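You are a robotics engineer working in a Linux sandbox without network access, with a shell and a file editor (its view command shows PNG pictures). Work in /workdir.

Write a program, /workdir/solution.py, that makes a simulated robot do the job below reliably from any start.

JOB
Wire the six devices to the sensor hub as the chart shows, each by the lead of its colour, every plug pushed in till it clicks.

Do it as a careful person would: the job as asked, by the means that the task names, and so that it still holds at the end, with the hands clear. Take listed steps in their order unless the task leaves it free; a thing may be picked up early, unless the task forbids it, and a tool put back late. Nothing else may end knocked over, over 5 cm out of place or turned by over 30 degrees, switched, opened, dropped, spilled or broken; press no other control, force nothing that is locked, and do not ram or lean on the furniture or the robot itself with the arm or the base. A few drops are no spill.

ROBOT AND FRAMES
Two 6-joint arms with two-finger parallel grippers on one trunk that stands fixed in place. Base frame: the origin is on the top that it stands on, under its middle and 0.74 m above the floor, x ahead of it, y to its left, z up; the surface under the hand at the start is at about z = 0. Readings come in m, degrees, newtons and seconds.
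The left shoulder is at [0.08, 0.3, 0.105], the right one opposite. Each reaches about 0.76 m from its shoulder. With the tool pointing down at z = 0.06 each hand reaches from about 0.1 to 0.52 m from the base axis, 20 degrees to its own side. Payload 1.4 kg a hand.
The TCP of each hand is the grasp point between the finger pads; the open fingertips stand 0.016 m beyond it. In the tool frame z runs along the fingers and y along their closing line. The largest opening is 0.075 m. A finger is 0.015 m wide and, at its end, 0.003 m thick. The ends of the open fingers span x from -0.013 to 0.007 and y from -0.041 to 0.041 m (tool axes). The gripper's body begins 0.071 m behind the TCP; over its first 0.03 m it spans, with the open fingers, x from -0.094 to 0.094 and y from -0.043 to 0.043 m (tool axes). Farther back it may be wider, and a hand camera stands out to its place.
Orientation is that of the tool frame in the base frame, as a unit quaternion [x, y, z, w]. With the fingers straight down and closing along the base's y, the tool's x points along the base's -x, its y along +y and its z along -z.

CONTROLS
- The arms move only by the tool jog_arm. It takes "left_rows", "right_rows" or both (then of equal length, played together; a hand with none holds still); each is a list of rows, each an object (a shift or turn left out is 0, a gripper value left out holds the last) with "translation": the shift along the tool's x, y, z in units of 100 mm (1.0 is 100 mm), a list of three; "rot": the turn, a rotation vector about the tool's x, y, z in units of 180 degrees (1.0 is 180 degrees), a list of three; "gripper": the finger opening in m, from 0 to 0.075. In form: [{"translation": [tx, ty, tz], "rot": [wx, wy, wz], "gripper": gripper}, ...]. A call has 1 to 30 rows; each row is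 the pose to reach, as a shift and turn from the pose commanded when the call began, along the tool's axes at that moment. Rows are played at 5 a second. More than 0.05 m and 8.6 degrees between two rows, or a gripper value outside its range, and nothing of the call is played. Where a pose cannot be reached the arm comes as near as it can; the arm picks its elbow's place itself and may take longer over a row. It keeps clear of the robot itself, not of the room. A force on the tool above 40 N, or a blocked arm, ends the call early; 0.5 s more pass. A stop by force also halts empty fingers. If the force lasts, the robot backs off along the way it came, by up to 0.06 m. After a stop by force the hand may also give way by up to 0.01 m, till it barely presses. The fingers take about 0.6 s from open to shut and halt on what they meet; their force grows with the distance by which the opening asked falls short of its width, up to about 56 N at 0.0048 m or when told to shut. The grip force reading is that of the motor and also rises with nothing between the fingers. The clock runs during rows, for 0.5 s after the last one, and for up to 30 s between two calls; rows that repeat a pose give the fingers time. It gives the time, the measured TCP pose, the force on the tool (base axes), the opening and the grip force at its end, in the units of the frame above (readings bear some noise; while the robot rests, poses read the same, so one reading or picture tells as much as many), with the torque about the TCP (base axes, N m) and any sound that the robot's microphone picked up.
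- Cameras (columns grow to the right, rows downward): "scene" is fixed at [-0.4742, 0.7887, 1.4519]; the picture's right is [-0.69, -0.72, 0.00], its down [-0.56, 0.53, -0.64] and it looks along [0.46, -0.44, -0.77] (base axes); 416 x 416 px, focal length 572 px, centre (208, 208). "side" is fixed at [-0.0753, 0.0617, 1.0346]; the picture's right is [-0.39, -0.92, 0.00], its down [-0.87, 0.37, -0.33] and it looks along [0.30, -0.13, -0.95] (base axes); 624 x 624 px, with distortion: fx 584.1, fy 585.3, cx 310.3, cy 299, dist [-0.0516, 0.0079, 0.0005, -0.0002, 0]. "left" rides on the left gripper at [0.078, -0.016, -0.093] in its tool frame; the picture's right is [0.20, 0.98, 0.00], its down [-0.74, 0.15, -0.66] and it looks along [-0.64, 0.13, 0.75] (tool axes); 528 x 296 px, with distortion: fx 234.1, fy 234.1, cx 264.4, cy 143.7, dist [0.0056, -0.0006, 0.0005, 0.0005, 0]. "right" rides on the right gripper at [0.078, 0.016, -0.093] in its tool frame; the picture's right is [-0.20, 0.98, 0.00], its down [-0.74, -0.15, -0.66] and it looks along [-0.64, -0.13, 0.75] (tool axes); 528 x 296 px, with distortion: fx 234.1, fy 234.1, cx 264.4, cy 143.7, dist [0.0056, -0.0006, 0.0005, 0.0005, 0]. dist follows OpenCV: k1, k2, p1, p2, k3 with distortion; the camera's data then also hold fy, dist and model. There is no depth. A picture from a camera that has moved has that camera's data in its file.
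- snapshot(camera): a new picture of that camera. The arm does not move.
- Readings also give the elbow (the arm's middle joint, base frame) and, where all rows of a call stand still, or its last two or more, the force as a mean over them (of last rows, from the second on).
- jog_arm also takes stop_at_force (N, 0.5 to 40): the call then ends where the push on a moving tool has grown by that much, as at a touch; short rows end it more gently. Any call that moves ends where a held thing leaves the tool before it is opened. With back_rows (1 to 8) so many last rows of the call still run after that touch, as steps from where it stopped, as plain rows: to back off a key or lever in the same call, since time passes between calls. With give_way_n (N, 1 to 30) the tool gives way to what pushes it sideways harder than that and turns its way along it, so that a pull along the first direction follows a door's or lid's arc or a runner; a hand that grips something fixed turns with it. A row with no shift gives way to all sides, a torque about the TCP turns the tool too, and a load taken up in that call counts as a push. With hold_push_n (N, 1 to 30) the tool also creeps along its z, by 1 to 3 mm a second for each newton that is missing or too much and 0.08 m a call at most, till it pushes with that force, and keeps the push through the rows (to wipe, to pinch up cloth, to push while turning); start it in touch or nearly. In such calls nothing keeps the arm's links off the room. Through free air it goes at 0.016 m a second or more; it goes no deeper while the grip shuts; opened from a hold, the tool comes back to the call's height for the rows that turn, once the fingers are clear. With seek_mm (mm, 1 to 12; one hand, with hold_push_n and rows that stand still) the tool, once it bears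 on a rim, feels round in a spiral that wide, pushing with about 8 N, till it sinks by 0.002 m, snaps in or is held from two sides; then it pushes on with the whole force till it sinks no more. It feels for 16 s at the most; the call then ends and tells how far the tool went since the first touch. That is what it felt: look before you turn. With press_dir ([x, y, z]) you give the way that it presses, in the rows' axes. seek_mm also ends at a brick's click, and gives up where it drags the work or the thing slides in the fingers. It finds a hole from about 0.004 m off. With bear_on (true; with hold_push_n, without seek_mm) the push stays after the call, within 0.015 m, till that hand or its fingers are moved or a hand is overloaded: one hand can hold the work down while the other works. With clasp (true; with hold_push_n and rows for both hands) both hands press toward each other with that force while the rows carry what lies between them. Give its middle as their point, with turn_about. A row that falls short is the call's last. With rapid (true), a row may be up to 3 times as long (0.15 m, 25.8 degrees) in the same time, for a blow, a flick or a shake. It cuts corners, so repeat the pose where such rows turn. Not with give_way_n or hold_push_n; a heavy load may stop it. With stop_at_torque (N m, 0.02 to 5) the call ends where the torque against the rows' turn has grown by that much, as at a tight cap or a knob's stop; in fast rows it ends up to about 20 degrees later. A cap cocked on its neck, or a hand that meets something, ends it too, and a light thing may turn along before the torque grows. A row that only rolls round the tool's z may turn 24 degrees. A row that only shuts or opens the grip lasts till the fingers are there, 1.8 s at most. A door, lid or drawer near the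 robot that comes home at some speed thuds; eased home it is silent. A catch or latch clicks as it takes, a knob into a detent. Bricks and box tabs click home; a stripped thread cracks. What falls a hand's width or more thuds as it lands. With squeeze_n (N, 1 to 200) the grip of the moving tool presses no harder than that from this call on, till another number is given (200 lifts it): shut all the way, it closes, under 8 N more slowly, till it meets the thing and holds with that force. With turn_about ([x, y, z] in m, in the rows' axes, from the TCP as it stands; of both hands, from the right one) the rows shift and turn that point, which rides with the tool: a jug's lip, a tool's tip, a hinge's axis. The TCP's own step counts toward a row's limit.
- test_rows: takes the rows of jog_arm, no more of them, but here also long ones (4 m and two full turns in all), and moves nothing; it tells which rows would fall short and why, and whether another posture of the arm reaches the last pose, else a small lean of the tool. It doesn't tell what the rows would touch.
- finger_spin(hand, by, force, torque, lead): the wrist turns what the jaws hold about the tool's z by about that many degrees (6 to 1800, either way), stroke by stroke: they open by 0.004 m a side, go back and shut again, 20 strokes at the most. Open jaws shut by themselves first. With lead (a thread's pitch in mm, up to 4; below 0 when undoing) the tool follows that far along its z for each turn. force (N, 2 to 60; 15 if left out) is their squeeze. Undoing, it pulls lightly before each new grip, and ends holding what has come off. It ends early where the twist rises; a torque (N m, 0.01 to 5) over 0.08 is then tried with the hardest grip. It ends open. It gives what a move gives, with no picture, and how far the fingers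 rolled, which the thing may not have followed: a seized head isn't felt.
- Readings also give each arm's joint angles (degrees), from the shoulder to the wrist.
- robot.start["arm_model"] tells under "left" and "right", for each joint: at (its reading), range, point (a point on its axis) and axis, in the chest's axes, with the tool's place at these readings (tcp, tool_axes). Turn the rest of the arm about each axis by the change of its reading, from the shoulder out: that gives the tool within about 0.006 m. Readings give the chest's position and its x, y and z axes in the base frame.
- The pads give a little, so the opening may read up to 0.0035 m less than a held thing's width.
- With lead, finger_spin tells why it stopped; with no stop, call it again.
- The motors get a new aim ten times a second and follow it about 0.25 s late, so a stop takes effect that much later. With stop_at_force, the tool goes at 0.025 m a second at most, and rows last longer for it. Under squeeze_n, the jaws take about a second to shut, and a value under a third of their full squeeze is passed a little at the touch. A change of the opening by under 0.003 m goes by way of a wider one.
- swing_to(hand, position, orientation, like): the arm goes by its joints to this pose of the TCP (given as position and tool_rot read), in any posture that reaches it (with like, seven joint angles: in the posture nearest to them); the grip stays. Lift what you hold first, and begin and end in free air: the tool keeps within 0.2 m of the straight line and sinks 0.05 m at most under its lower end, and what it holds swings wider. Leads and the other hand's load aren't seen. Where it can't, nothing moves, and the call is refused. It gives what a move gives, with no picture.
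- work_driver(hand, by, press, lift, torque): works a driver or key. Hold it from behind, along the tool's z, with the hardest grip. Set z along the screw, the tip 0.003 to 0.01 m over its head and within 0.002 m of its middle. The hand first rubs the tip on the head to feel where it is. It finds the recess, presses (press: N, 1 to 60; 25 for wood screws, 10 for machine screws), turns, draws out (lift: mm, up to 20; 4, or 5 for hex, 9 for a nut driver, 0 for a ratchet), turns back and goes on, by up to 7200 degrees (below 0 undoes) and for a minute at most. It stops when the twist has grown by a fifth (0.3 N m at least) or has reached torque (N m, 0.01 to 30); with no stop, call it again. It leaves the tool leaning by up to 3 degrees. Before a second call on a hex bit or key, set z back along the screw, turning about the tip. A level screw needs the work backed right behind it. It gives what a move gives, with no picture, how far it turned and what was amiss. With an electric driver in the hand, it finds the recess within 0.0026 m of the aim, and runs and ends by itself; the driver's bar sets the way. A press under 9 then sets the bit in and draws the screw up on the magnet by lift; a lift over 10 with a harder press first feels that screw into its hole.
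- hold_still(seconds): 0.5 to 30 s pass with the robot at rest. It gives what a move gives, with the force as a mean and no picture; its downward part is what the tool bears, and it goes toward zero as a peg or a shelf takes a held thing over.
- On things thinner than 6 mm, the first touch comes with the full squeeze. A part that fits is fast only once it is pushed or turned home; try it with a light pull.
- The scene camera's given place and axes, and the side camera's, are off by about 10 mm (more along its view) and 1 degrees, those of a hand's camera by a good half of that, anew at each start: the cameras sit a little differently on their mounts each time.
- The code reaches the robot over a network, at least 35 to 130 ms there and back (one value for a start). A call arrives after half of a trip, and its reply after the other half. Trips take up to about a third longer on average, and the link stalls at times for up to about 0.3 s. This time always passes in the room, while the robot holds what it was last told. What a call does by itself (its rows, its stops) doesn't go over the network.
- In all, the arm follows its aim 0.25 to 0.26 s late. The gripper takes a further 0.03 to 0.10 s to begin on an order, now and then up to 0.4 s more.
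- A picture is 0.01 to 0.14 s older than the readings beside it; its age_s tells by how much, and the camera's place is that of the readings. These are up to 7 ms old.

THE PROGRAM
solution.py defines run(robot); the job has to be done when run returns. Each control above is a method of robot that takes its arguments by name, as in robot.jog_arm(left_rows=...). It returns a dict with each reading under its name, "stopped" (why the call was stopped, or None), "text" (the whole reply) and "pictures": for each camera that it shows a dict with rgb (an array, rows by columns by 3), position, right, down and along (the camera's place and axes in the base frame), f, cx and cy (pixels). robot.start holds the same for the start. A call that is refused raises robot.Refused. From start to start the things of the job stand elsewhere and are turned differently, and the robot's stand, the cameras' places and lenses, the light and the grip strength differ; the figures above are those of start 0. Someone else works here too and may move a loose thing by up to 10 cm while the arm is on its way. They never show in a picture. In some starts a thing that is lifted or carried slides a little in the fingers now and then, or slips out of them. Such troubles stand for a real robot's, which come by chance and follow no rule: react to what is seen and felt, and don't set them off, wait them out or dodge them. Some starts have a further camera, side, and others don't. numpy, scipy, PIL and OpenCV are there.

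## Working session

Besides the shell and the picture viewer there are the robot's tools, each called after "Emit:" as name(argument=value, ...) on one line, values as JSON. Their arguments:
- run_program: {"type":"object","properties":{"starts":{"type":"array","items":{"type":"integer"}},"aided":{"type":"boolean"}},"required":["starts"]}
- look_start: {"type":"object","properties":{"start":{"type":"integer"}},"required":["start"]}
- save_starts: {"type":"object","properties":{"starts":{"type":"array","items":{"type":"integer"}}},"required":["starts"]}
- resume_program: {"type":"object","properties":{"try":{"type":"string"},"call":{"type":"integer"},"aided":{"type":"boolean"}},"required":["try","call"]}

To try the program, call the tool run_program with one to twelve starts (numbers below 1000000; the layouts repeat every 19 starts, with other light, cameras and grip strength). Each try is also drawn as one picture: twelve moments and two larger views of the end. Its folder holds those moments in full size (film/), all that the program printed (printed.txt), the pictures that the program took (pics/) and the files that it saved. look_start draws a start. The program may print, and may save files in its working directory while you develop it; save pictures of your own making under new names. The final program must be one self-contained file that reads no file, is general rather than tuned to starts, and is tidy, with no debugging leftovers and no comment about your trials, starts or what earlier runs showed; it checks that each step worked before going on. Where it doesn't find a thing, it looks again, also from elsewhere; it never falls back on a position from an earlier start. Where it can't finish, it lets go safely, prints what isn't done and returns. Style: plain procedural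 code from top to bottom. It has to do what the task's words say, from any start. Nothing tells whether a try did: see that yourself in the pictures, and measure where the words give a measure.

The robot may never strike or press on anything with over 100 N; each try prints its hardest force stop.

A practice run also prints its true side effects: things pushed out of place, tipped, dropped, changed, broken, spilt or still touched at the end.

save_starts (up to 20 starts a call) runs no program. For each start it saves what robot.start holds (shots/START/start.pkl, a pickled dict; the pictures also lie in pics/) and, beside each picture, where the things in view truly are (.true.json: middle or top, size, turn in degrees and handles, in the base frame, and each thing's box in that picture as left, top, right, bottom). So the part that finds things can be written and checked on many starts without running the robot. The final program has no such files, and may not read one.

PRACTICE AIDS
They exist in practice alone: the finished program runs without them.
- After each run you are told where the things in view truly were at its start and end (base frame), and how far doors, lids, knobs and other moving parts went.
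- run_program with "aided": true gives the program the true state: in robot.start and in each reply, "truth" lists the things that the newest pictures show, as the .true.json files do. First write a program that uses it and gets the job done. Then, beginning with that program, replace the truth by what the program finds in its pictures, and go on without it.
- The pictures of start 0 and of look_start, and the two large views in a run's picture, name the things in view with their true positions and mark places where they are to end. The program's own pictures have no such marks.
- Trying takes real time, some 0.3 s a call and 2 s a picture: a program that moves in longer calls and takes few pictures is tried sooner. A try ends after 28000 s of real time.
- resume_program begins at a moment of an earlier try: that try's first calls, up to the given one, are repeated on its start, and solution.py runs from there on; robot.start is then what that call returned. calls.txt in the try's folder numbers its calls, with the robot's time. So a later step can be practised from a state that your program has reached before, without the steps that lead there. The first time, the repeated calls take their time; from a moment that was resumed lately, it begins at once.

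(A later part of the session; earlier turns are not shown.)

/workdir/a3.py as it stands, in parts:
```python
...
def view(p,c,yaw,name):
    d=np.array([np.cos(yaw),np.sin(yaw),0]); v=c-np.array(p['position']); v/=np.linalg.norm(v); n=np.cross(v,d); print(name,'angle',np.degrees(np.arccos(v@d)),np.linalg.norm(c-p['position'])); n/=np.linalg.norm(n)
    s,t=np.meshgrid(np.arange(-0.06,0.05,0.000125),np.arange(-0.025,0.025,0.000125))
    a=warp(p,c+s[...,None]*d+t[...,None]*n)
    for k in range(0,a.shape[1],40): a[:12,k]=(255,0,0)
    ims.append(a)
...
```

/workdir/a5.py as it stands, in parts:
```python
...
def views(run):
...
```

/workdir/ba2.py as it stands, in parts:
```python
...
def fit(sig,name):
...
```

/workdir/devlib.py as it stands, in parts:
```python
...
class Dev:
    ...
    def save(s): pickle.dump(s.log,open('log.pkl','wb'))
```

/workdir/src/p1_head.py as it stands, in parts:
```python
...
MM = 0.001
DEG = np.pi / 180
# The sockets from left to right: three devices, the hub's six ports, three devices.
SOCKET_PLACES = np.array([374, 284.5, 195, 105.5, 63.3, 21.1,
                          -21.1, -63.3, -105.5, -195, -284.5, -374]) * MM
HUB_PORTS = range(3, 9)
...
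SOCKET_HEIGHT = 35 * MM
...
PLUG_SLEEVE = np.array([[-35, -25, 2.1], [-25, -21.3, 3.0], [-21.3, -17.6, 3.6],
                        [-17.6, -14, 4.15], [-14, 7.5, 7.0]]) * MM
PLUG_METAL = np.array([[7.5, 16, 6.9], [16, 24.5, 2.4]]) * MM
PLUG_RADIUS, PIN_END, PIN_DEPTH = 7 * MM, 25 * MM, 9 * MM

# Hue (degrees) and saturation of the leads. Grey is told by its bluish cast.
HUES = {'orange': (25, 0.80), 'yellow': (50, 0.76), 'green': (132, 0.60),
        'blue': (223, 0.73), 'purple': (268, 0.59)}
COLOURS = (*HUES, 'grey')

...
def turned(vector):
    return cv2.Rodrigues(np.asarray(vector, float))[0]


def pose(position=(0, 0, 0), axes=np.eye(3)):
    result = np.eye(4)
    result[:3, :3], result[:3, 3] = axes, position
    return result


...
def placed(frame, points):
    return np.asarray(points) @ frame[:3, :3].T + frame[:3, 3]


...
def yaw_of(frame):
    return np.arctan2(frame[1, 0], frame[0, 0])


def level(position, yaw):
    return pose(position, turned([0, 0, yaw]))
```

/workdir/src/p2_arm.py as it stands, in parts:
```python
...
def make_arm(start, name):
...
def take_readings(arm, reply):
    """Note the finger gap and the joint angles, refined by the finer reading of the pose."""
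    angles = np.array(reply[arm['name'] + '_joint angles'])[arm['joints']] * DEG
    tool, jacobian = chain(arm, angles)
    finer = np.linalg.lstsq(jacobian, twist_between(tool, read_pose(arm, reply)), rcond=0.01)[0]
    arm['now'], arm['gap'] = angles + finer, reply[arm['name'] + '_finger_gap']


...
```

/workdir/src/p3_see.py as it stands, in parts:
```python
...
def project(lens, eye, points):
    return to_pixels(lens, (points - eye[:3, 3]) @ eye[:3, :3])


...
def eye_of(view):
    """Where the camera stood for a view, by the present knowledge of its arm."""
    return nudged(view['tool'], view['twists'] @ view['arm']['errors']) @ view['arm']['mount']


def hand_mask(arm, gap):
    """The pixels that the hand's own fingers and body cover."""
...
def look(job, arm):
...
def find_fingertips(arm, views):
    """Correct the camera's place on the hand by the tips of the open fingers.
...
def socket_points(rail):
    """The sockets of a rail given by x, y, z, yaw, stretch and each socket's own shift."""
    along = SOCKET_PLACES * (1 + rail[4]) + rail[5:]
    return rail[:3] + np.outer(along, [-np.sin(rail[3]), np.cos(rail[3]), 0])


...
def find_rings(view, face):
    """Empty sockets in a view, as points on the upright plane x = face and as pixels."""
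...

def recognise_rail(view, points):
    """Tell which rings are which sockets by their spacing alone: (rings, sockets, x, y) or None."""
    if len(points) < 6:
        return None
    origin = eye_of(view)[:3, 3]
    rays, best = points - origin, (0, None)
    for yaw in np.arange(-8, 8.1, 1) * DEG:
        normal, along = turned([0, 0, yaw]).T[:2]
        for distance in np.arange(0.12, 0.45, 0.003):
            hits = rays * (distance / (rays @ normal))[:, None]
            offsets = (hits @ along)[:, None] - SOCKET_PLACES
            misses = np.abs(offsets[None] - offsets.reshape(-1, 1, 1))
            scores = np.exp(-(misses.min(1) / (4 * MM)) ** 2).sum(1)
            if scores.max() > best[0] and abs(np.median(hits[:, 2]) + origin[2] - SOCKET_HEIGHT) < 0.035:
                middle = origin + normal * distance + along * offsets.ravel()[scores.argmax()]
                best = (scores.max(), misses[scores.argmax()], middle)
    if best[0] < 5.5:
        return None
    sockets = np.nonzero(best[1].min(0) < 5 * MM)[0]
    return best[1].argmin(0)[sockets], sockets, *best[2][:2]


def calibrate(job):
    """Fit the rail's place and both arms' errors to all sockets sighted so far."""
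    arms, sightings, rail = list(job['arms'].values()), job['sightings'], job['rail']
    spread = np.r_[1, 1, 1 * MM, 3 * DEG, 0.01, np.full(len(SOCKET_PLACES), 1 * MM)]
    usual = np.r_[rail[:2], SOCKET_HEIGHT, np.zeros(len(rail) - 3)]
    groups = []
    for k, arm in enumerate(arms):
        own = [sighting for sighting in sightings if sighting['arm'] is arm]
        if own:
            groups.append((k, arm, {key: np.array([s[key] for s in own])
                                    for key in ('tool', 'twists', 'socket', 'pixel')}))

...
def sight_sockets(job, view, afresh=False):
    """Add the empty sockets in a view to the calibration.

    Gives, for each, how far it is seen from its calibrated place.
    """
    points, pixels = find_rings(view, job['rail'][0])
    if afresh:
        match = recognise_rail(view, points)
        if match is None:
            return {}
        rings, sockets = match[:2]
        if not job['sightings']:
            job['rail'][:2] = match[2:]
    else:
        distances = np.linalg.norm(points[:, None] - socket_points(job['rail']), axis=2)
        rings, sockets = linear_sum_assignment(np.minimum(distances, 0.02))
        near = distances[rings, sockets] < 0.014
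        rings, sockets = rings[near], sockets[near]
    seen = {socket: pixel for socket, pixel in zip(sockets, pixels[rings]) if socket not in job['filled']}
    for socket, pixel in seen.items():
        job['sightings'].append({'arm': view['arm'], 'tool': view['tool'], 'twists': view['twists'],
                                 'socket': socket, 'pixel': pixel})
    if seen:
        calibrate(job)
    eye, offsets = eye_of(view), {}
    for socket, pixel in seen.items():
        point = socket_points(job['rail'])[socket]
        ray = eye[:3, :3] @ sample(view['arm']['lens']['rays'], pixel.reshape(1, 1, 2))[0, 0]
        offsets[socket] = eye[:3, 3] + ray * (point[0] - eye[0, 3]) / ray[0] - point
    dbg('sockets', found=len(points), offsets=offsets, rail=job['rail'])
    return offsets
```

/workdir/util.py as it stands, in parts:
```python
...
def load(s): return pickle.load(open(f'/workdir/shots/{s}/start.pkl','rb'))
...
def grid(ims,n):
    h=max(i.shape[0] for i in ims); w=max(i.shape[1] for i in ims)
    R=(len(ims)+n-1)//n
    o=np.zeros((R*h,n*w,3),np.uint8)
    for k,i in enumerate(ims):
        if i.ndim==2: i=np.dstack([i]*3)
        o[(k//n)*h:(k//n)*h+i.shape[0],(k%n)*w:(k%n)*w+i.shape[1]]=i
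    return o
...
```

```bash
cd /workdir; cat > src/p4_plugs.py <<'E'
# ---------------------------------------------------------------- plugs

def colour_maps(rgb, plain):
    """How much each pixel looks like each lead. plain marks what is mostly white ground."""
    image = cv2.GaussianBlur(rgb.astype(np.float32), (0, 0), 0.5) + 2
    light = image.mean(2)
    plain = plain & (np.ptp(image, axis=2) < 0.3 * image.max(2))
    white = np.percentile(light[plain], 70)
    lit = plain & (light > 0.6 * white)
    if (lit & (image.max(2) < 252)).sum() > 500:
        lit &= image.max(2) < 252
    image /= np.median((image / light[..., None])[lit], axis=0)
    hue, saturation, value = cv2.split(cv2.cvtColor(image / white, cv2.COLOR_RGB2HSV))
    maps = {}
    for colour, (own_hue, own_saturation) in HUES.items():
        off = np.abs((hue - own_hue + 180) % 360 - 180)
        maps[colour] = (np.clip((14 - off) / 4, 0, 1) * np.clip((value - 0.1) / 0.06, 0, 1)
                        * np.clip((saturation / own_saturation - 0.1) / 0.8, 0, 1))
    vivid = ndimage.binary_dilation((saturation > 0.27) & (value > 0.12), iterations=2)
    soft = cv2.GaussianBlur(image, (0, 0), 0.7) + 6
    blueness = np.log(2 * soft[..., 2] / (soft[..., 0] + soft[..., 1]))
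    ground = (plain & ~vivid & (value > 0.45) & (np.abs(blueness) < 0.05)).astype(np.float32)
    blueness -= cv2.GaussianBlur(blueness * ground, (0, 0), 18) / (cv2.GaussianBlur(ground, (0, 0), 18) + 0.01)
    maps['grey'] = np.clip((blueness - 0.015) / 0.085, 0, 1) * ~vivid * np.clip((value - 0.25) / 0.08, 0, 1)
    return maps, vivid


def study(job, view):
    """Add to a view its rays, where they meet the table, and its colour maps."""
    eye = view['eye'] = eye_of(view)
    view['rays'] = view['arm']['lens']['rays'] @ eye[:3, :3].T
    view['range'] = (PLUG_RADIUS - eye[2, 3]) / np.minimum(view['rays'][..., 2], -0.001)
    view['ground'] = eye[:3, 3] + view['rays'] * view['range'][..., None]
    view['hand'] = hand_mask(view['arm'], view['gap'])
    view['table'] = (view['ground'][..., 0] < job['rail'][0] - 8 * MM) & (view['range'] < 0.5) & ~view['hand']
    view['maps'], view['vivid'] = colour_maps(view['rgb'], view['table'] if view['table'].mean() > 0.05
                                              else ~view['hand'])
    return view


def outline_distance(rays, origin, plug, parts):
    """How far each ray passes outside the outline of a plug's parts (below 0: inside)."""
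    axis, offset = plug[:3, 0], origin - plug[:3, 3]
    across = offset - (offset @ axis) * axis
    lean, dot = rays @ axis, rays @ across
    sin2 = np.maximum(1 - lean * lean, 1e-6)
    sin, cos = np.sqrt(sin2), np.maximum(np.abs(lean), 1e-3)
    square = np.maximum(across @ across - dot * dot / sin2, 1e-12)
    low, high, radius = parts.T[..., None]
    beyond = np.abs(offset @ axis - dot / sin2 * lean - (low + high) / 2) - (high - low) / 2
    rise = np.maximum(beyond, 0) * sin / cos
    radial = np.sqrt(square + rise * rise)
    sideways = (radial - radius) * radial / np.sqrt(square + (rise / cos) ** 2)
    return np.maximum(sideways, beyond * sin - radius * cos).min(0)


def plug_patch(view, colour, plug, margin):
    """The pixels within margin of a plug's outline: what they show, and which may hide it."""
    origin = view['eye'][:3, 3]
    towards = plug[:3, 3] - origin
    distance = np.linalg.norm(towards)
    near = view['rays'] @ towards > distance * np.cos(0.045 / distance)
    near[near] = outline_distance(view['rays'][near], origin, plug, np.vstack([PLUG_SLEEVE, PLUG_METAL])) < margin
    seen, others = view['maps'][colour][near], view['vivid'][near]
    if colour != 'grey':
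        others = np.max([view['maps'][other][near] for other in COLOURS if other != colour], 0) > 0.4
    ends = project(view['arm']['lens'], view['eye'], placed(plug, [[-0.022, 0, 0], [0.012, 0, 0]]))
    return {'rays': view['rays'][near], 'origin': origin, 'seen': seen, 'hidden': view['hand'][near] | others,
            'pixel': (towards @ view['eye'][:3, 2]) / view['arm']['lens']['matrix'][0, 0],
            'framed': bool((ends > 0).all() and (ends < near.shape[::-1]).all())}


def plug_misses(patch, plug, bloat=0.0):
    """The plug's coloured outline as it would look in a patch, and how the patch differs."""
    outside = outline_distance(patch['rays'], patch['origin'], plug, PLUG_SLEEVE)
    if (plug[:3, 3] - patch['origin']) @ plug[:3, 0] < 0:
        outside = np.maximum(outside, -outline_distance(patch['rays'], patch['origin'], plug, PLUG_METAL))
    drawn = 1 / (1 + np.exp(np.clip((outside / patch['pixel'] - bloat) / 0.55, -30, 30)))
    misses = drawn - patch['seen']
    return drawn, np.where(patch['hidden'], np.minimum(misses, 0) * (patch['seen'] > 0.5), misses)


def fit_plug(views, colour, guess, spread):
    """Fit a plug's pose to views: (pose, share of its outline that disagrees).

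    spread is how far it may be from guess: along, aside, up, yaw and pitch.
    """
    def posed(values):
        along, aside, up, yaw, pitch = values[:5] * spread
        return guess @ pose([along, aside, up], turned([0, -pitch, yaw]))

    def residuals(values):
        misses = np.concatenate([plug_misses(patch, posed(values), 0.4 * values[5])[1] for patch in patches])
        return np.r_[misses / (1 + (misses / 0.5) ** 2) ** 0.25, 0.7 * values]

    values = np.zeros(6)
    for margin in (7 * MM, 4 * MM):
        patches = [plug_patch(view, colour, posed(values), margin) for view in views]
        values = least_squares(residuals, values, method='lm', x_scale='jac', max_nfev=15, xtol=1e-3, ftol=1e-3).x
    patch = plug_patch(views[-1], colour, posed(values), 4 * MM)
    drawn, misses = plug_misses(patch, posed(values), 0.4 * values[5])
    shown = (drawn * (~patch['hidden'] | (patch['seen'] > 0.5))).sum()
    if not patch['framed'] or shown < max(20, 0.55 * drawn.sum()):
        return posed(values), np.inf
    return posed(values), (misses ** 2).sum() / shown


def find_plugs(view, colour):
    """The plugs of a colour that lie on the table in a view, best seen first, as (pose, miss)."""
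    lens, shade = view['arm']['lens'], view['maps'][colour] * ~view['hand']
    depth = view['range'] * lens['rays'][..., 2]
    radius = ndimage.distance_transform_edt(cv2.GaussianBlur(shade, (0, 0), 1) > 0.5) * depth / lens['matrix'][0, 0]
    peaks = (radius > 3.6 * MM) & (radius < 16 * MM) & (radius == ndimage.maximum_filter(radius, 9)) & view['table']
    spots, found = [], []
    for spot in view['ground'][peaks][np.argsort(-radius[peaks])]:
        if len(spots) < 8 and all(np.linalg.norm(spot - other) > 0.009 for other in spots):
            spots.append(spot)
    for spot in spots:
        patch = plug_patch(view, colour, level(spot, 0), 0.035)
        stride = 1 + len(patch['seen']) // 1500
        patch.update({key: patch[key][::stride] for key in ('rays', 'seen', 'hidden')}, pixel=2 * patch['pixel'])
        guesses = [[level(spot, yaw) @ pose([ahead, 0, 0]) for ahead in (0, 3 * MM, 7 * MM)]
                   for yaw in np.arange(0, 360, 12) * DEG]
        misses = np.array([[(plug_misses(patch, guess)[1] ** 2).sum() for guess in row] for row in guesses])
        best = misses.min(1)
        dips = [k for k in np.argsort(best) if best[k] <= min(best[k - 1], best[(k + 1) % len(best)])]
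        found += [fit_plug([view], colour, guesses[k][misses[k].argmin()], LYING_SPREAD) for k in dips[:2]]
    plugs = []
    for plug, miss in sorted(found, key=lambda fit: fit[1]):
        if miss < 0.45 and all(np.linalg.norm(plug[:3, 3] - other[:3, 3]) > 0.011 for other, _ in plugs):
            plugs.append((plug, miss))
    return plugs


E
python3 - <<'E'
s=open('/workdir/src/p1_head.py').read()
s=s.replace("PLUG_RADIUS, PIN_END, PIN_DEPTH = 7 * MM, 25 * MM, 9 * MM\n","""PLUG_RADIUS, PIN_END, PIN_DEPTH = 7 * MM, 25 * MM, 9 * MM

# How far a plug may be from a guess: along, aside, up, yaw, pitch.
LYING_SPREAD = np.array([15 * MM, 15 * MM, 2 * MM, 30 * DEG, 2 * DEG])
HELD_SPREAD = np.array([2.5 * MM, 1 * MM, 2 * MM, 2 * DEG, 3 * DEG])
""")
open('/workdir/src/p1_head.py','w').write(s)
E
cat > lib.py <<'E'
import os; os.environ['OMP_NUM_THREADS']='1'; os.environ['OPENBLAS_NUM_THREADS']='1'
import glob,pickle,time,sys
DBG=[]
def dbg(tag,**k): DBG.append((tag,k))
exec(''.join(open(f).read() for f in sorted(glob.glob('/workdir/src/p*.py'))))
from util import save,grid,up,load
np.set_printoptions(precision=2,suppress=True,linewidth=190)
E
cat > t1.py <<'E'
from lib import *
from a5 import views
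class Fake:
    def snapshot(s,camera): return {'pictures':{camera:s.p}}
for s in map(int,sys.argv[1:]):
    V,T,st0=views(f'005_start{s}'); rb=Fake()
    job={'robot':rb,'arms':{n:make_arm(st0,n) for n in('left','right')},'rail':np.r_[0.47,0,SOCKET_HEIGHT,np.zeros(14)],'sightings':[],'filled':{},'heard':''}
    W=[]
    for c,p,st in V:
        arm=job['arms'][c]; take_readings(arm,st); rb.p=p; W.append(look(job,arm))
    for b in (0,18):
        print('tips',find_fingertips(W[b]['arm'],[W[b]]),(DBG[-1][1]['shift']*1e3),DBG[-1][1]['miss'])
    t0=time.time()
    for b in (0,18):
        ok=False
        for i in [7,6,5,4,8,9,10,11,12,13,14,15,16,17]:
            o=sight_sockets(job,W[b+i],afresh=not ok); ok=ok or bool(o)
            print(b+i,{int(k):tuple((v[1:]*1e3).round(1).tolist()) for k,v in o.items()}) if s==8 else 0
    print('time',time.time()-t0,'rail',job['rail'][:3]*1e3,job['rail'][3]/DEG,job['rail'][4]*100,job['rail'][5:]*1e3)
    pickle.dump((job['arms'],job['rail'],W,T),open(f'cal{s}.pkl','wb'))
E
python3 t1.py 8 2 13
```

```text
tips True [ 6.84  2.6  -2.07] [ 0.12 -0.68 -0.11  0.63]
tips True [ 7.72 -1.49 -4.21] [-0.02 -0.12  0.02  0.13]
7 {0: (0.0, -0.1), 1: (0.1, 0.0), 2: (0.0, 0.0), 5: (-0.1, 0.0), 6: (0.0, 0.0), 7: (0.1, 0.0), 8: (0.0, 0.1)}
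6 {8: (-0.0, -0.1), 6: (-0.1, 0.0), 7: (-0.1, -0.1), 5: (-0.1, -0.0), 2: (0.0, 0.1)}
5 {4: (-0.0, 0.1), 5: (0.0, -0.0), 6: (0.1, -0.0), 3: (-0.1, 0.1), 0: (0.0, -0.2)}
4 {2: (-0.4, -0.2), 1: (0.1, 0.0)}
8 {1: (-0.1, 0.1), 2: (0.1, -0.1), 5: (-0.0, 0.0), 6: (-0.0, -0.0), 7: (0.0, 0.0), 8: (0.0, -0.1)}
9 {0: (-0.1, 0.1), 1: (0.1, 0.1), 2: (0.1, -0.0), 3: (0.0, -0.0), 4: (0.0, -0.0), 5: (0.2, -0.1), 6: (0.3, -0.1)}
10 {0: (-0.8, -0.3), 2: (-0.1, -0.3), 3: (-0.4, -0.2)}
11 {1: (0.4, -0.3), 2: (0.1, -0.2)}
12 {3: (0.1, 0.0), 4: (-0.1, 0.1), 0: (0.3, -0.1), 2: (0.4, -0.1)}
13 {3: (-0.2, 0.3), 4: (-0.7, 0.5), 2: (0.0, 0.1), 0: (0.5, -0.2)}
14 {2: (0.0, -1.1), 3: (-0.1, -0.8)}
15 {6: (-1.5, 0.2), 7: (-1.1, 0.3), 8: (-0.8, 0.4), 2: (-0.5, -0.2), 1: (0.1, -0.3)}
16 {3: (0.5, -0.3), 4: (0.1, 0.0), 5: (0.4, 0.2), 2: (0.6, -0.6), 0: (0.4, -1.4)}
17 {3: (-0.5, -0.0), 4: (-1.0, 0.0), 1: (-0.4, -0.1), 2: (-0.4, -0.1)}
25 {2: (-0.0, 0.0), 3: (0.2, -0.0), 4: (0.0, 0.0), 9: (0.3, -0.0), 10: (0.1, -0.0), 11: (-0.3, -0.0)}
24 {2: (0.0, -0.1), 3: (0.1, -0.1), 4: (-0.1, -0.0), 5: (0.1, 0.1), 9: (0.0, -0.1), 10: (-0.1, -0.0)}
23 {4: (-0.3, 0.1), 5: (-0.2, 0.2), 6: (-0.1, 0.0), 7: (0.2, 0.1), 8: (0.2, 0.1), 10: (-0.3, -0.1), 11: (-0.3, -0.3)}
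22 {8: (0.4, -0.1), 9: (-0.2, 0.3)}
26 {5: (-0.0, 0.1), 8: (0.2, 0.2), 9: (0.0, 0.1), 2: (0.1, -0.0), 3: (0.0, -0.0), 4: (-0.1, -0.0)}
27 {9: (0.1, 0.2), 10: (-0.1, 0.3), 4: (-0.6, -0.1), 5: (-0.3, 0.0), 6: (-0.1, -0.0)}
28 {6: (0.0, -0.0), 7: (0.3, -0.0), 8: (0.2, 0.0), 10: (0.4, -0.1), 11: (0.1, -0.1)}
29 {9: (-0.1, -0.2), 11: (-0.0, -0.1)}
30 {6: (0.0, 0.2), 7: (0.0, 0.1), 8: (-0.2, 0.1), 11: (-0.7, -0.2)}
31 {5: (-0.2, 0.2), 6: (-0.0, 0.2), 7: (0.2, 0.2), 8: (0.1, 0.2), 11: (-0.5, 0.0)}
32 {7: (-0.1, -0.4), 8: (-0.0, -0.6), 11: (-0.6, -1.1)}
33 {2: (0.4, 0.2), 3: (0.5, 0.1), 4: (0.5, 0.2), 9: (0.2, -0.1), 10: (-0.0, -0.2)}
34 {5: (-0.5, -0.2), 6: (-0.4, -0.3), 7: (-0.3, -0.3), 8: (-0.4, -0.4), 11: (-0.8, -0.9)}
35 {6: (0.6, -0.2), 7: (0.5, -0.3), 8: (0.4, -0.3), 9: (-0.1, -0.4)}
time 4.362117290496826 rail [466.59 -35.57  35.24] -0.0035751083146870312 -0.1710940443239333 [ 0.31 -0.34 -0.51 -0.45 -0.12 -0.1   0.25  0.53  0.79  0.58 -0.   -0.95]
tips True [ 1.23 -2.57 -4.36] [-0.02  0.1   0.02 -0.1 ]
tips True [-4.19 -2.68  3.57] [ 0.04  0.24 -0.05 -0.26]
time 4.231395244598389 rail [468.12 -38.06  34.7 ] 0.14242711195680652 -0.14605726454451048 [ 0.28 -0.35 -0.64 -0.58 -0.14 -0.15  0.38  0.84  1.03  0.48  0.09 -1.25]
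tips True [10.21  4.17 -3.66] [ 0.01 -0.06 -0.01  0.06]
tips False [-5.91  1.3  -3.97] [ -1.92 -10.33   2.07  11.2 ]
time 4.290636777877808 rail [470.18 -85.27  33.4 ] -0.17665895719511765 -0.16990383896990985 [ 0.1  -0.2  -0.42 -0.15 -0.22  0.06  0.16  0.42  0.72  0.38 -0.29 -0.56]
```

```bash
cd /workdir; python3 - <<'E'
s=open('src/p1_head.py').read()
s=s.replace("""np.array([374, 284.5, 195, 105.5, 63.3, 21.1,
                          -21.1, -63.3, -105.5, -195, -284.5, -374]) * MM""","np.array([374, 284, 194, 105, 63, 21, -21, -63, -105, -194, -284, -374]) * MM")
open('src/p1_head.py','w').write(s)
s=open('src/p3_see.py').read()
s=s.replace("np.r_[1, 1, 1 * MM, 3 * DEG, 0.01,","np.r_[1, 1, 0.3 * MM, 3 * DEG, 0.005,")
open('src/p3_see.py','w').write(s)
E
python3 t1.py 8 2 13 1 6 | grep -v '^[0-9]'
cat > t2.py <<'E'
from lib import *
for s in map(int,sys.argv[1:]):
    arms,rail,W,T=pickle.load(open(f'cal{s}.pkl','rb')); job={'arms':arms,'rail':rail}
    E={}; t0=time.time(); n=0; false=[]
    for i,v in enumerate(W):
        if i%18<4: continue
        study(job,v); n+=1
        for col in COLOURS:
            for P,miss in find_plugs(v,col):
                ts=[t for t in T if t['name']==col+' plug']
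                if not ts: continue
                t=min(ts,key=lambda t:np.linalg.norm(t['centre']-P[:3,3])); d=P[:3,3]-t['centre']; dist=np.linalg.norm(P[:3,3]-v['eye'][:3,3])
                if np.linalg.norm(d)>0.02: false.append((i,col,round(miss,2),(P[:3,3]*1e3).round().tolist())); continue
                if dist<0.3: E.setdefault((v['arm']['name'],'high' if v['eye'][2,3]>0.15 else 'low'),[]).append(np.r_[d*1e3,(yaw_of(P)/DEG-t['yaw']-90+180)%360-180,miss*100,col=='grey'])
    print(s,'t/view',(time.time()-t0)/n,'false',false)
    for k,e in E.items():
        e=np.array(e); g=e[:,5]>0; print('  ',k,len(e),'med',np.median(e[~g,:5],0),'sd',e[~g,:5].std(0),'| grey',g.sum(),*((np.median(e[g,:5],0),e[g,:5].std(0)) if g.any() else ()))
E
python3 t2.py 8 2 13 6
```

```text
tips True [ 6.84  2.6  -2.07] [ 0.12 -0.68 -0.11  0.63]
tips True [ 7.72 -1.49 -4.21] [-0.02 -0.12  0.02  0.13]
time 4.22637939453125 rail [466.58 -35.59  35.03] -0.0122243221143731 -0.030754671066305615 [-0.18 -0.3   0.13 -0.16  0.06 -0.05  0.22  0.36  0.5  -0.05 -0.05 -0.49]
tips True [ 1.23 -2.57 -4.36] [-0.02  0.1   0.02 -0.1 ]
tips True [-4.19 -2.68  3.57] [ 0.04  0.24 -0.05 -0.26]
time 4.197319507598877 rail [468.09 -38.06  34.96] 0.14702517668552137 -0.01587914609023184 [-0.2  -0.31 -0.01 -0.31  0.04 -0.08  0.33  0.7   0.76 -0.14  0.02 -0.81]
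tips True [10.21  4.17 -3.66] [ 0.01 -0.06 -0.01  0.06]
tips False [-5.91  1.3  -3.97] [ -1.92 -10.33   2.07  11.2 ]
time 4.241684436798096 rail [470.09 -85.32  34.82] -0.07704720944663877 -0.03591964027210732 [-0.55  0.03  0.35  0.14 -0.07  0.09  0.06  0.22  0.4  -0.3  -0.35 -0.01]
tips True [ 2.4   0.8  -7.53] [-0.11  0.64  0.1  -0.59]
tips False [  4.24   4.69 -15.07] [  2.63  14.79  -2.82 -15.9 ]
time 3.195363759994507 rail [470.   0.  35.] 0.0 0.0 [0. 0. 0. 0. 0. 0. 0. 0. 0. 0. 0. 0.]
tips False [-6.94  1.98 11.46] [ 0.76 -4.37 -0.7   4.  ]
tips True [-1.25 -4.9  -4.4 ] [ 0.08  0.44 -0.09 -0.48]
time 4.373104095458984 rail [464.32  14.73  35.13] 0.01610381801634829 0.0876167334894242 [ 0.56  0.09  0.07 -0.77 -0.38 -0.06 -0.05  0.04  0.4  -0.13 -0.01  0.24]
8 t/view 0.6726878881454468 false [(7, 'yellow', np.float64(0.36), [392.0, 6.0, 7.0]), (25, 'yellow', np.float64(0.41), [392.0, 16.0, 7.0]), (33, 'blue', np.float64(0.38), [356.0, -233.0, 8.0]), (33, 'blue', np.float64(0.42), [373.0, -173.0, 7.0]), (34, 'green', np.float64(0.44), [310.0, -309.0, 7.0]), (34, 'blue', np.float64(0.35), [358.0, -234.0, 7.0])]
   ('left', 'high') 15 med [-3.69  2.17  0.46 -0.18  4.65] sd [ 5.69  2.19  0.42 82.96 14.81] | grey 3 [-4.89  3.53 -1.08  0.21 23.95] [  4.27   3.18   0.38 116.34  11.34]
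   ('left', 'low') 27 med [-3.16  1.6   0.9   1.17  8.27] sd [ 4.64  2.52  1.23 55.5   9.64] | grey 11 [-0.53  0.17 -1.8   3.43 27.91] [ 5.53  5.93  1.03 95.89 11.34]
   ('right', 'high') 17 med [-3.88  3.38 -0.01  0.13  5.21] sd [ 5.77  1.77  0.61 79.93 16.19] | grey 0
   ('right', 'low') 25 med [-2.14  2.97 -0.03 -0.58  7.28] sd [ 3.72  2.88  0.94 45.38 10.01] | grey 0
2 t/view 0.6055026650428772 false [(12, 'orange', np.float64(0.35), [353.0, 328.0, 12.0]), (16, 'orange', np.float64(0.33), [351.0, 271.0, 7.0]), (31, 'green', np.float64(0.38), [386.0, -333.0, 8.0])]
   ('left', 'high') 18 med [-2.92 -1.85  0.46 -0.3   4.28] sd [ 4.8   1.26  0.61 77.67 14.99] | grey 8 [-1.74 -2.92 -0.91  0.52 12.76] [  5.93   2.69   0.39 103.09  10.44]
   ('left', 'low') 31 med [-2.86 -1.84  0.55 -0.12  5.89] sd [ 3.87  1.23  0.89 39.28  9.38] | grey 15 [ 1.   -3.7  -1.43 -0.49 16.84] [  7.91   4.46   0.94 109.18  11.43]
   ('right', 'high') 14 med [-2.17  0.64  0.17  0.04  4.93] sd [ 5.79  2.23  0.5  89.23 15.96] | grey 0
   ('right', 'low') 33 med [-0.32 -0.01  0.27  1.01  7.69] sd [ 5.93  4.11  1.13 80.79 15.03] | grey 0
13 t/view 0.5704559258052281 false [(13, 'yellow', np.float64(0.17), [396.0, -12.0, 6.0]), (31, 'yellow', np.float64(0.24), [397.0, 35.0, 6.0]), (31, 'blue', np.float64(0.39), [367.0, -253.0, 7.0])]
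   ('left', 'high') 16 med [-6.39  1.76  0.15  0.63 19.16] sd [  6.66   2.84   0.29 108.17  17.79] | grey 6 [-5.04  3.66 -1.04  0.82 21.09] [  6.86   1.07   0.26 118.97   8.03]
   ('left', 'low') 32 med [-0.8   1.3   0.19 -1.07 11.4 ] sd [  8.62   3.83   0.94 100.23  17.24] | grey 1 [ 2.22  4.81 -2.78  0.41 24.13] [0. 0. 0. 0. 0.]
   ('right', 'high') 21 med [-1.65  2.38 -0.02 -0.51  4.8 ] sd [ 5.36  3.07  0.37 93.79 17.98] | grey 2 [ -5.83   4.19  -1.54 -82.24  25.92] [ 7.15  0.59  0.35 85.3   6.67]
   ('right', 'low') 28 med [-2.72  3.29  0.3   1.93  7.99] sd [ 5.99  3.46  1.01 76.71 14.11] | grey 2 [ -4.72   4.69  -1.83 -87.07  28.19] [ 9.24  0.05  0.39 88.2  11.02]
6 t/view 0.6491403324263436 false [(5, 'grey', np.float64(0.25), [409.0, 189.0, 7.0]), (6, 'yellow', np.float64(0.38), [389.0, 80.0, 7.0]), (6, 'yellow', np.float64(0.41), [378.0, 25.0, 7.0]), (7, 'yellow', np.float64(0.37), [376.0, 27.0, 7.0]), (8, 'yellow', np.float64(0.39), [377.0, 25.0, 7.0]), (14, 'grey', np.float64(0.29), [377.0, 229.0, 6.0]), (15, 'grey', np.float64(0.35), [409.0, 186.0, 6.0]), (17, 'orange', np.float64(0.37), [367.0, 354.0, 7.0]), (17, 'orange', np.float64(0.44), [371.0, 418.0, 7.0]), (23, 'green', np.float64(0.4), [394.0, -281.0, 7.0]), (24, 'green', np.float64(0.42), [392.0, -344.0, 7.0]), (25, 'blue', np.float64(0.39), [357.0, -169.0, 7.0]), (27, 'blue', np.float64(0.44), [357.0, -169.0, 8.0]), (31, 'yellow', np.float64(0.13), [384.0, 49.0, 9.0]), (31, 'yellow', np.float64(0.28), [393.0, 38.0, 10.0]), (31, 'green', np.float64(0.4), [389.0, -340.0, 7.0]), (33, 'grey', np.float64(0.35), [379.0, 221.0, 6.0]), (35, 'green', np.float64(0.36), [393.0, -278.0, 7.0])]
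   ('left', 'high') 15 med [-6.47  2.3   0.44 -0.58  4.78] sd [0.34 0.55 0.12 1.13 0.9 ] | grey 6 [-5.69 -1.17 -1.43 83.84 13.58] [  5.9    3.95   0.48 134.66   8.15]
   ('left', 'low') 29 med [-5.44  1.57  0.29 -0.35  7.35] sd [ 5.26  2.6   1.24 65.37 13.09] | grey 12 [ -0.66   1.43  -2.54 -96.8   24.1 ] [  8.25   6.11   1.4  133.25  10.71]
   ('right', 'high') 13 med [-6.52  3.67  0.2  -0.17  5.14] sd [ 3.34  0.85  0.41 47.86  9.47] | grey 0
   ('right', 'low') 25 med [-4.86  2.96 -0.6   0.38  7.58] sd [ 3.26  1.69  0.94 32.15  6.45] | grey 0
```

```bash
cd /workdir; python3 - <<'E'
s=open('src/p4_plugs.py').read()
s=s.replace("""        if miss < 0.45 and all(np.linalg.norm(plug[:3, 3] - other[:3, 3]) > 0.011 for other, _ in plugs):
""","""        if miss < 0.33 and not any(same_plug(other, plug) for other, _ in plugs):
""")
s=s.replace("def find_plugs(view, colour):",'''def same_plug(one, other):
    along, aside, _ = np.abs((other[:3, 3] - one[:3, 3]) @ one[:3, :3])
    return along < 0.036 and aside < 0.011


def find_plugs(view, colour):''')
open('src/p4_plugs.py','w').write(s)
E
python3 t2.py 8 2 13 6; python3 - <<'E'
from lib import *
arms,rail,W,T=pickle.load(open(f'cal1.pkl','rb'))
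for i in (6,7,24,25):
  for f in (0.42,0.47):
    print(i,f,(find_rings(W[i],f)[0][:,1:]*1e3).round().tolist())
save('t',grid([W[i]['rgb'][::-1,::-1] for i in (6,7,24,25)],2))
E
```

```text
8 t/view 0.7173784460340228 false []
   ('left', 'high') 10 med [-2.9   1.76  0.55 -0.27  4.4 ] sd [1.   1.08 0.45 0.97 1.26] | grey 1 [-1.94  3.53 -1.08  0.21  8.97] [0. 0. 0. 0. 0.]
   ('left', 'low') 21 med [-2.8   1.6   0.9   1.17  7.24] sd [2.16 1.57 1.09 4.17 3.37] | grey 7 [ 2.8   1.61 -1.8   2.43 17.37] [ 3.53  5.6   1.19 48.31  6.88]
   ('right', 'high') 13 med [-3.65  2.52  0.03  0.11  4.94] sd [0.49 0.7  0.63 0.61 1.02] | grey 0
   ('right', 'low') 23 med [-1.84  2.97  0.03 -0.58  6.8 ] sd [1.59 2.36 0.92 4.67 2.6 ] | grey 0
2 t/view 0.6046254634857178 false []
   ('left', 'high') 13 med [-2.88 -1.85  0.46 -0.3   4.13] sd [1.14 0.48 0.66 0.44 1.53] | grey 5 [-1.31 -1.07 -1.15  0.36 11.9 ] [0.29 1.82 0.22 0.51 2.34]
   ('left', 'low') 23 med [-2.85 -1.87  0.55 -0.21  5.14] sd [1.44 0.89 0.9  3.32 2.61] | grey 8 [ 3.24 -1.18 -2.27 -0.15 13.81] [1.49 3.5  0.73 1.21 2.23]
   ('right', 'high') 10 med [-1.82  1.04  0.39  0.06  4.8 ] sd [0.79 0.98 0.54 0.67 1.15] | grey 0
   ('right', 'low') 25 med [ 0.01 -0.01  0.2   1.46  7.01] sd [2.1  2.59 1.29 3.88 2.31] | grey 0
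13 t/view 0.5696712136268616 false [(13, 'yellow', np.float64(0.17), [396.0, -12.0, 6.0]), (31, 'yellow', np.float64(0.24), [397.0, 35.0, 6.0])]
   ('left', 'high') 8 med [-0.23  2.63  0.53  0.39  4.36] sd [0.75 0.68 0.21 0.24 0.52] | grey 3 [ 1.35  1.88 -1.37 -0.13 16.11] [0.75 1.   0.15 1.24 1.26]
   ('left', 'low') 18 med [0.89 2.28 0.38 0.03 6.54] sd [1.81 1.03 0.86 3.05 3.18] | grey 1 [ 2.22  4.81 -2.78  0.41 24.13] [0. 0. 0. 0. 0.]
   ('right', 'high') 13 med [-0.85  2.88  0.09 -0.13  4.37] sd [0.7  0.87 0.43 0.48 0.54] | grey 1 [ 1.33  4.78 -1.89  3.07 19.24] [0. 0. 0. 0. 0.]
   ('right', 'low') 21 med [-1.07  3.29  0.64  1.08  6.94] sd [1.73 1.59 1.15 3.53 2.61] | grey 1 [ 4.52  4.74 -2.22  1.13 17.17] [0. 0. 0. 0. 0.]
6 t/view 0.637690714427403 false [(14, 'grey', np.float64(0.29), [377.0, 229.0, 6.0]), (31, 'yellow', np.float64(0.13), [384.0, 49.0, 9.0])]
   ('left', 'high') 13 med [-6.47  2.3   0.44 -0.58  4.78] sd [0.34 0.55 0.12 1.13 0.9 ] | grey 4 [ -5.15   0.85  -1.56 174.99  10.66] [  0.59   1.82   0.57 154.1    3.08]
   ('left', 'low') 23 med [-5.13  1.58  0.31 -0.16  6.09] sd [2.51 1.58 1.35 4.9  3.25] | grey 9 [   1.89    1.79   -2.42 -178.93   23.62] [  6.89   5.52   1.43 148.04   7.16]
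   ('right', 'high') 12 med [-6.26  3.65  0.18 -0.22  5.1 ] sd [0.76 0.89 0.43 0.91 1.04] | grey 0
   ('right', 'low') 24 med [-4.8   3.05 -0.44  0.53  7.44] sd [1.65 1.58 0.96 3.33 2.81] | grey 0
6 0.42 [[200.0, 39.0], [112.0, 36.0], [22.0, 32.0], [-20.0, 30.0], [-62.0, 28.0], [-105.0, 27.0], [-148.0, 25.0]]
6 0.47 [[242.0, -8.0]]
7 0.42 [[285.0, 43.0], [198.0, 40.0], [-21.0, 33.0], [-63.0, 31.0], [-104.0, 30.0], [-147.0, 28.0]]
7 0.47 [[337.0, 25.0], [231.0, 21.0]]
24 0.42 [[133.0, 57.0], [41.0, 57.0], [0.0, 56.0], [-40.0, 56.0], [-117.0, 56.0], [-154.0, 55.0]]
24 0.47 [[-186.0, 34.0], [181.0, 16.0], [13.0, 15.0], [-38.0, 14.0], [-136.0, 14.0], [-183.0, 14.0]]
25 0.42 [[141.0, 63.0], [47.0, 60.0], [4.0, 58.0], [-159.0, 51.0], [-241.0, 47.0]]
25 0.47 [[-188.0, 58.0], [180.0, 51.0], [-185.0, 35.0], [-286.0, 31.0], [-382.0, 27.0]]
```

View /workdir/v/t.png

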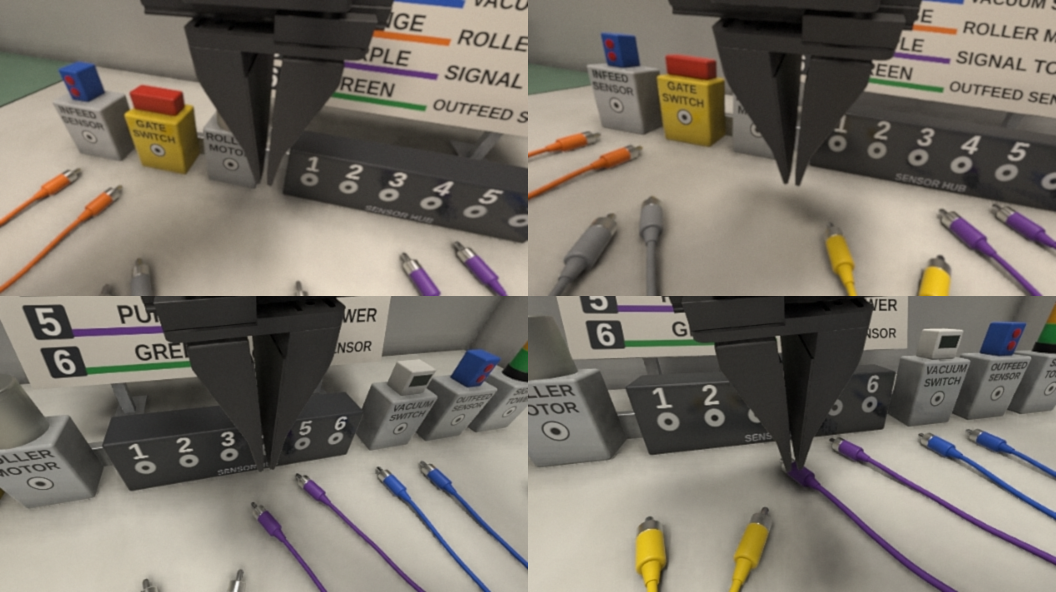

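```bash
cd /workdir; cat > t3.py <<'E'
from lib import *
ims=[]
for s,idx in ((6,(4,5,14)),(13,(5,6,15)),(8,(5,14,15)),(2,(4,14,15))):
    arms,rail,W,T=pickle.load(open(f'cal{s}.pkl','rb')); job={'arms':arms,'rail':rail}
    c=np.mean([t['centre'] for t in T if t['name']=='grey plug'],0)
    for i in idx:
        v=study(job,W[i]); u=project(v['arm']['lens'],v['eye'],c).astype(int); u=np.clip(u,[70,50],[528-70,296-50])
        sl=np.s_[u[1]-50:u[1]+50,u[0]-70:u[0]+70]
        im=up(v['rgb'][sl],1.5); m=up((v['maps']['grey'][sl]*255).astype(np.uint8),1.5)
        ims+=[im,m]
save('t',grid(ims,6))
E
python3 t3.py
```

```text
(no output)
```

View /workdir/v/t.png

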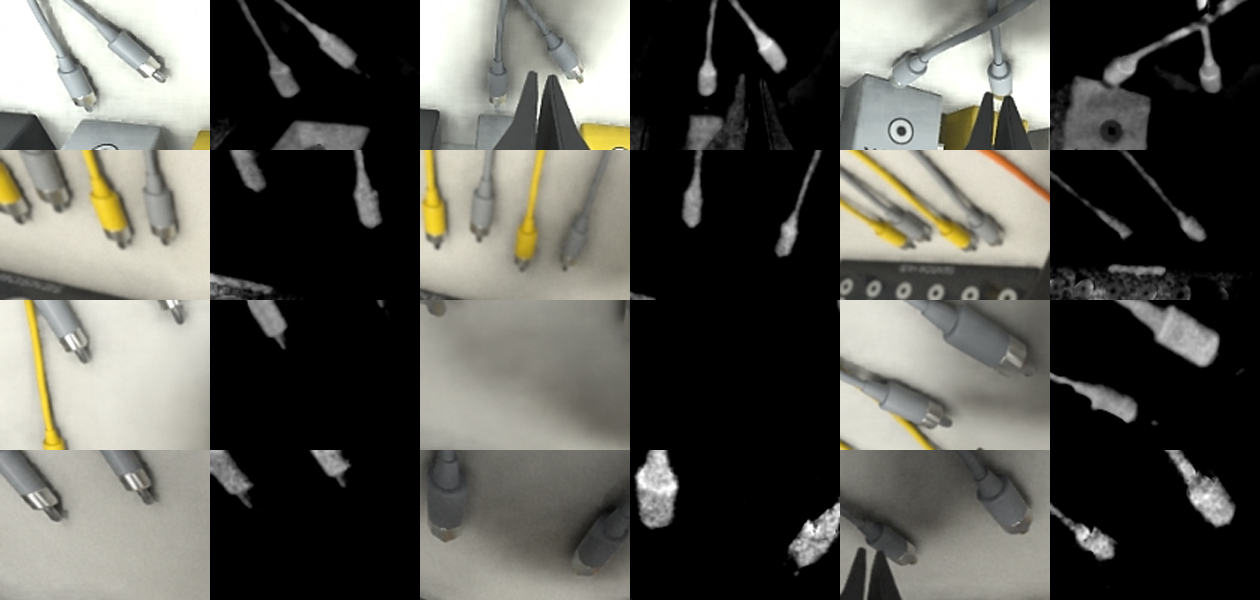

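```bash
cd /workdir; python3 - <<'E'
s=open('src/p4_plugs.py').read()
s=s.replace("""    maps['grey'] = np.clip((blueness - 0.015) / 0.085, 0, 1) * ~vivid * np.clip((value - 0.25) / 0.08, 0, 1)
""","""    blueness *= ~vivid * np.clip((value - 0.2) / 0.08, 0, 1)
    fullest = np.clip(ndimage.maximum_filter(cv2.GaussianBlur(blueness, (0, 0), 2), 13), 0.05, 0.12)
    maps['grey'] = np.clip((blueness / fullest - 0.2) / 0.6, 0, 1)
""")
s=s.replace("""    misses = drawn - patch['seen']
    return drawn, np.where(patch['hidden'], np.minimum(misses, 0) * (patch['seen'] > 0.5), misses)
""","""    return drawn, (drawn - patch['seen']) * ~patch['hidden']
""")
s=s.replace("""(drawn * (~patch['hidden'] | (patch['seen'] > 0.5))).sum()""","""drawn[~patch['hidden']].sum()""")
s=s.replace("max(20, 0.55 * drawn.sum())","max(20, 0.45 * drawn.sum())")
open('src/p4_plugs.py','w').write(s)
s=open('src/p3_see.py').read()
a=s.index("def recognise_rail"); b=s.index("def calibrate")
s=s[:a]+'''def recognise_rail(view):
    """Find the rail by the spacing of its rings alone: (pixels, sockets, middle), or None."""
    origin, best, best_score = eye_of(view)[:3, 3], None, 5.5
    for face in origin[0] + np.array([0.17, 0.21, 0.26, 0.32]):
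        points, pixels = find_rings(view, face)
        rays = points - origin
        for yaw in np.arange(-8, 8.1, 1) * DEG if len(points) > 5 else ():
            normal, along = turned([0, 0, yaw]).T[:2]
            for distance in (face - origin[0]) * np.arange(0.8, 1.25, 0.01):
                hits = rays * (distance / (rays @ normal))[:, None]
                offsets = (hits @ along)[:, None] - SOCKET_PLACES
                misses = np.abs(offsets[None] - offsets.reshape(-1, 1, 1))
                scores = np.exp(-(misses.min(1) / (4 * MM)) ** 2).sum(1)
                k = scores.argmax()
                if scores[k] > best_score:
                    sockets = np.nonzero(misses[k].min(0) < 5 * MM)[0]
                    middle = origin + normal * distance + along * offsets.ravel()[k]
                    best, best_score = (pixels[misses[k].argmin(0)[sockets]], sockets, middle), scores[k]
    return best


'''+s[b:]
a=s.index("    points, pixels = find_rings(view, job['rail'][0])"); b=s.index("    for socket, pixel in seen.items():\n        job['sightings']")
s=s[:a]+'''    if afresh:
        match = recognise_rail(view)
        if match is None:
            return {}
        pixels, sockets, middle = match
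        if not job['sightings']:
            job['rail'][:2] = middle[:2]
    else:
        points, pixels = find_rings(view, job['rail'][0])
        distances = np.linalg.norm(points[:, None] - socket_points(job['rail']), axis=2)
        rings, sockets = np.nonzero(distances < 0.014)
        pixels = pixels[rings]
    seen = {socket: pixel for socket, pixel in zip(sockets, pixels) if socket not in job['filled']}
'''+s[b:]
s=s.replace("found=len(points), ","")
open('src/p3_see.py','w').write(s)
E
python3 t1.py 8 2 13 1 6 | grep -v '^[0-9t]i'| grep -v '^[0-9]';  python3 t2.py 8 2 13 6 1 | sed 's/med.*| grey/grey/' | grep -v 'grey 0$'
```

```text
8 t/view 0.800721253667559 false [(33, 'grey', np.float64(0.15), [321.0, 131.0, 5.0]), (35, 'grey', np.float64(0.24), [335.0, -648.0, 6.0])]
   ('left', 'high') 10 grey 1 [-1.57  3.58 -1.55 -0.04  2.66] [0. 0. 0. 0. 0.]
   ('left', 'low') 19 grey 5 [ 1.27 -1.39 -0.28  0.54  8.7 ] [1.67 4.49 1.11 1.5  2.68]
2 t/view 0.7466816817011152 false [(22, 'grey', np.float64(0.28), [382.0, -651.0, 7.0]), (35, 'grey', np.float64(0.25), [377.0, -649.0, 6.0]), (35, 'grey', np.float64(0.27), [415.0, -635.0, 7.0])]
   ('left', 'high') 13 grey 5 [-2.21 -1.17 -0.24 -0.18  7.7 ] [0.31 1.33 0.63 0.56 1.63]
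   ('left', 'low') 25 grey 10 [ 1.09 -2.38 -1.   -0.58 10.99] [1.61 4.37 0.71 4.26 3.59]
13 t/view 0.7175877179418292 false [(31, 'grey', np.float64(0.14), [350.0, -30.0, 6.0]), (33, 'grey', np.float64(0.12), [386.0, 61.0, 5.0])]
   ('left', 'high') 8 grey 3 [ 0.88  2.23 -0.9   0.41 10.63] [0.17 0.86 0.05 0.78 2.41]
   ('left', 'low') 22 grey 5 [ 4.43  3.5  -1.57 -0.62 12.4 ] [ 3.27  4.97  0.57 54.38  5.01]
   ('right', 'high') 15 grey 3 [-0.33  4.09 -0.89  1.84 12.74] [0.3  0.75 0.38 2.44 0.59]
   ('right', 'low') 23 grey 3 [ 5.98  7.59 -1.52  0.36 14.73] [1.32 4.4  0.76 4.14 2.11]
6 t/view 0.9668661441121783 false [(7, 'grey', np.float64(0.21), [365.0, 45.0, 7.0]), (10, 'grey', np.float64(0.18), [362.0, 260.0, 30.0]), (22, 'grey', np.float64(0.22), [383.0, -595.0, 8.0]), (31, 'yellow', np.float64(0.13), [384.0, 49.0, 9.0])]
   ('left', 'high') 13 grey 4 [ -5.58   1.21  -0.85 177.35   8.34] [0.72 1.63 0.66 2.76 1.25]
   ('left', 'low') 25 grey 11 [  0.25   1.57  -1.67 176.32  12.22] [  4.25   5.11   3.54 136.16   9.03]
1 t/view 0.6721962434904916 false [(6, 'purple', np.float64(0.02), [380.0, -148.0, 6.0]), (7, 'purple', np.float64(0.01), [384.0, -151.0, 5.0]), (15, 'purple', np.float64(0.05), [380.0, -151.0, 7.0]), (22, 'purple', np.float64(0.06), [380.0, -148.0, 7.0]), (22, 'grey', np.float64(0.27), [380.0, -692.0, 7.0]), (23, 'purple', np.float64(0.04), [379.0, -147.0, 7.0]), (24, 'purple', np.float64(0.04), [379.0, -146.0, 7.0]), (25, 'purple', np.float64(0.05), [378.0, -146.0, 7.0]), (26, 'purple', np.float64(0.01), [383.0, -150.0, 4.0]), (27, 'purple', np.float64(0.09), [378.0, -148.0, 7.0]), (28, 'purple', np.float64(0.02), [384.0, -145.0, 4.0]), (29, 'purple', np.float64(0.04), [379.0, -146.0, 7.0]), (30, 'purple', np.float64(0.01), [382.0, -149.0, 5.0]), (31, 'purple',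 np.float64(0.06), [382.0, -144.0, 7.0]), (32, 'purple', np.float64(0.06), [381.0, -147.0, 7.0]), (34, 'purple', np.float64(0.08), [381.0, -149.0, 6.0]), (35, 'purple', np.float64(0.05), [380.0, -148.0, 7.0]), (35, 'grey', np.float64(0.23), [344.0, -707.0, 7.0])]
   ('left', 'low') 18 grey 4 [ 4.4   4.12 -2.68 -0.45  4.83] [1.72 2.61 1.35 1.06 3.92]
```

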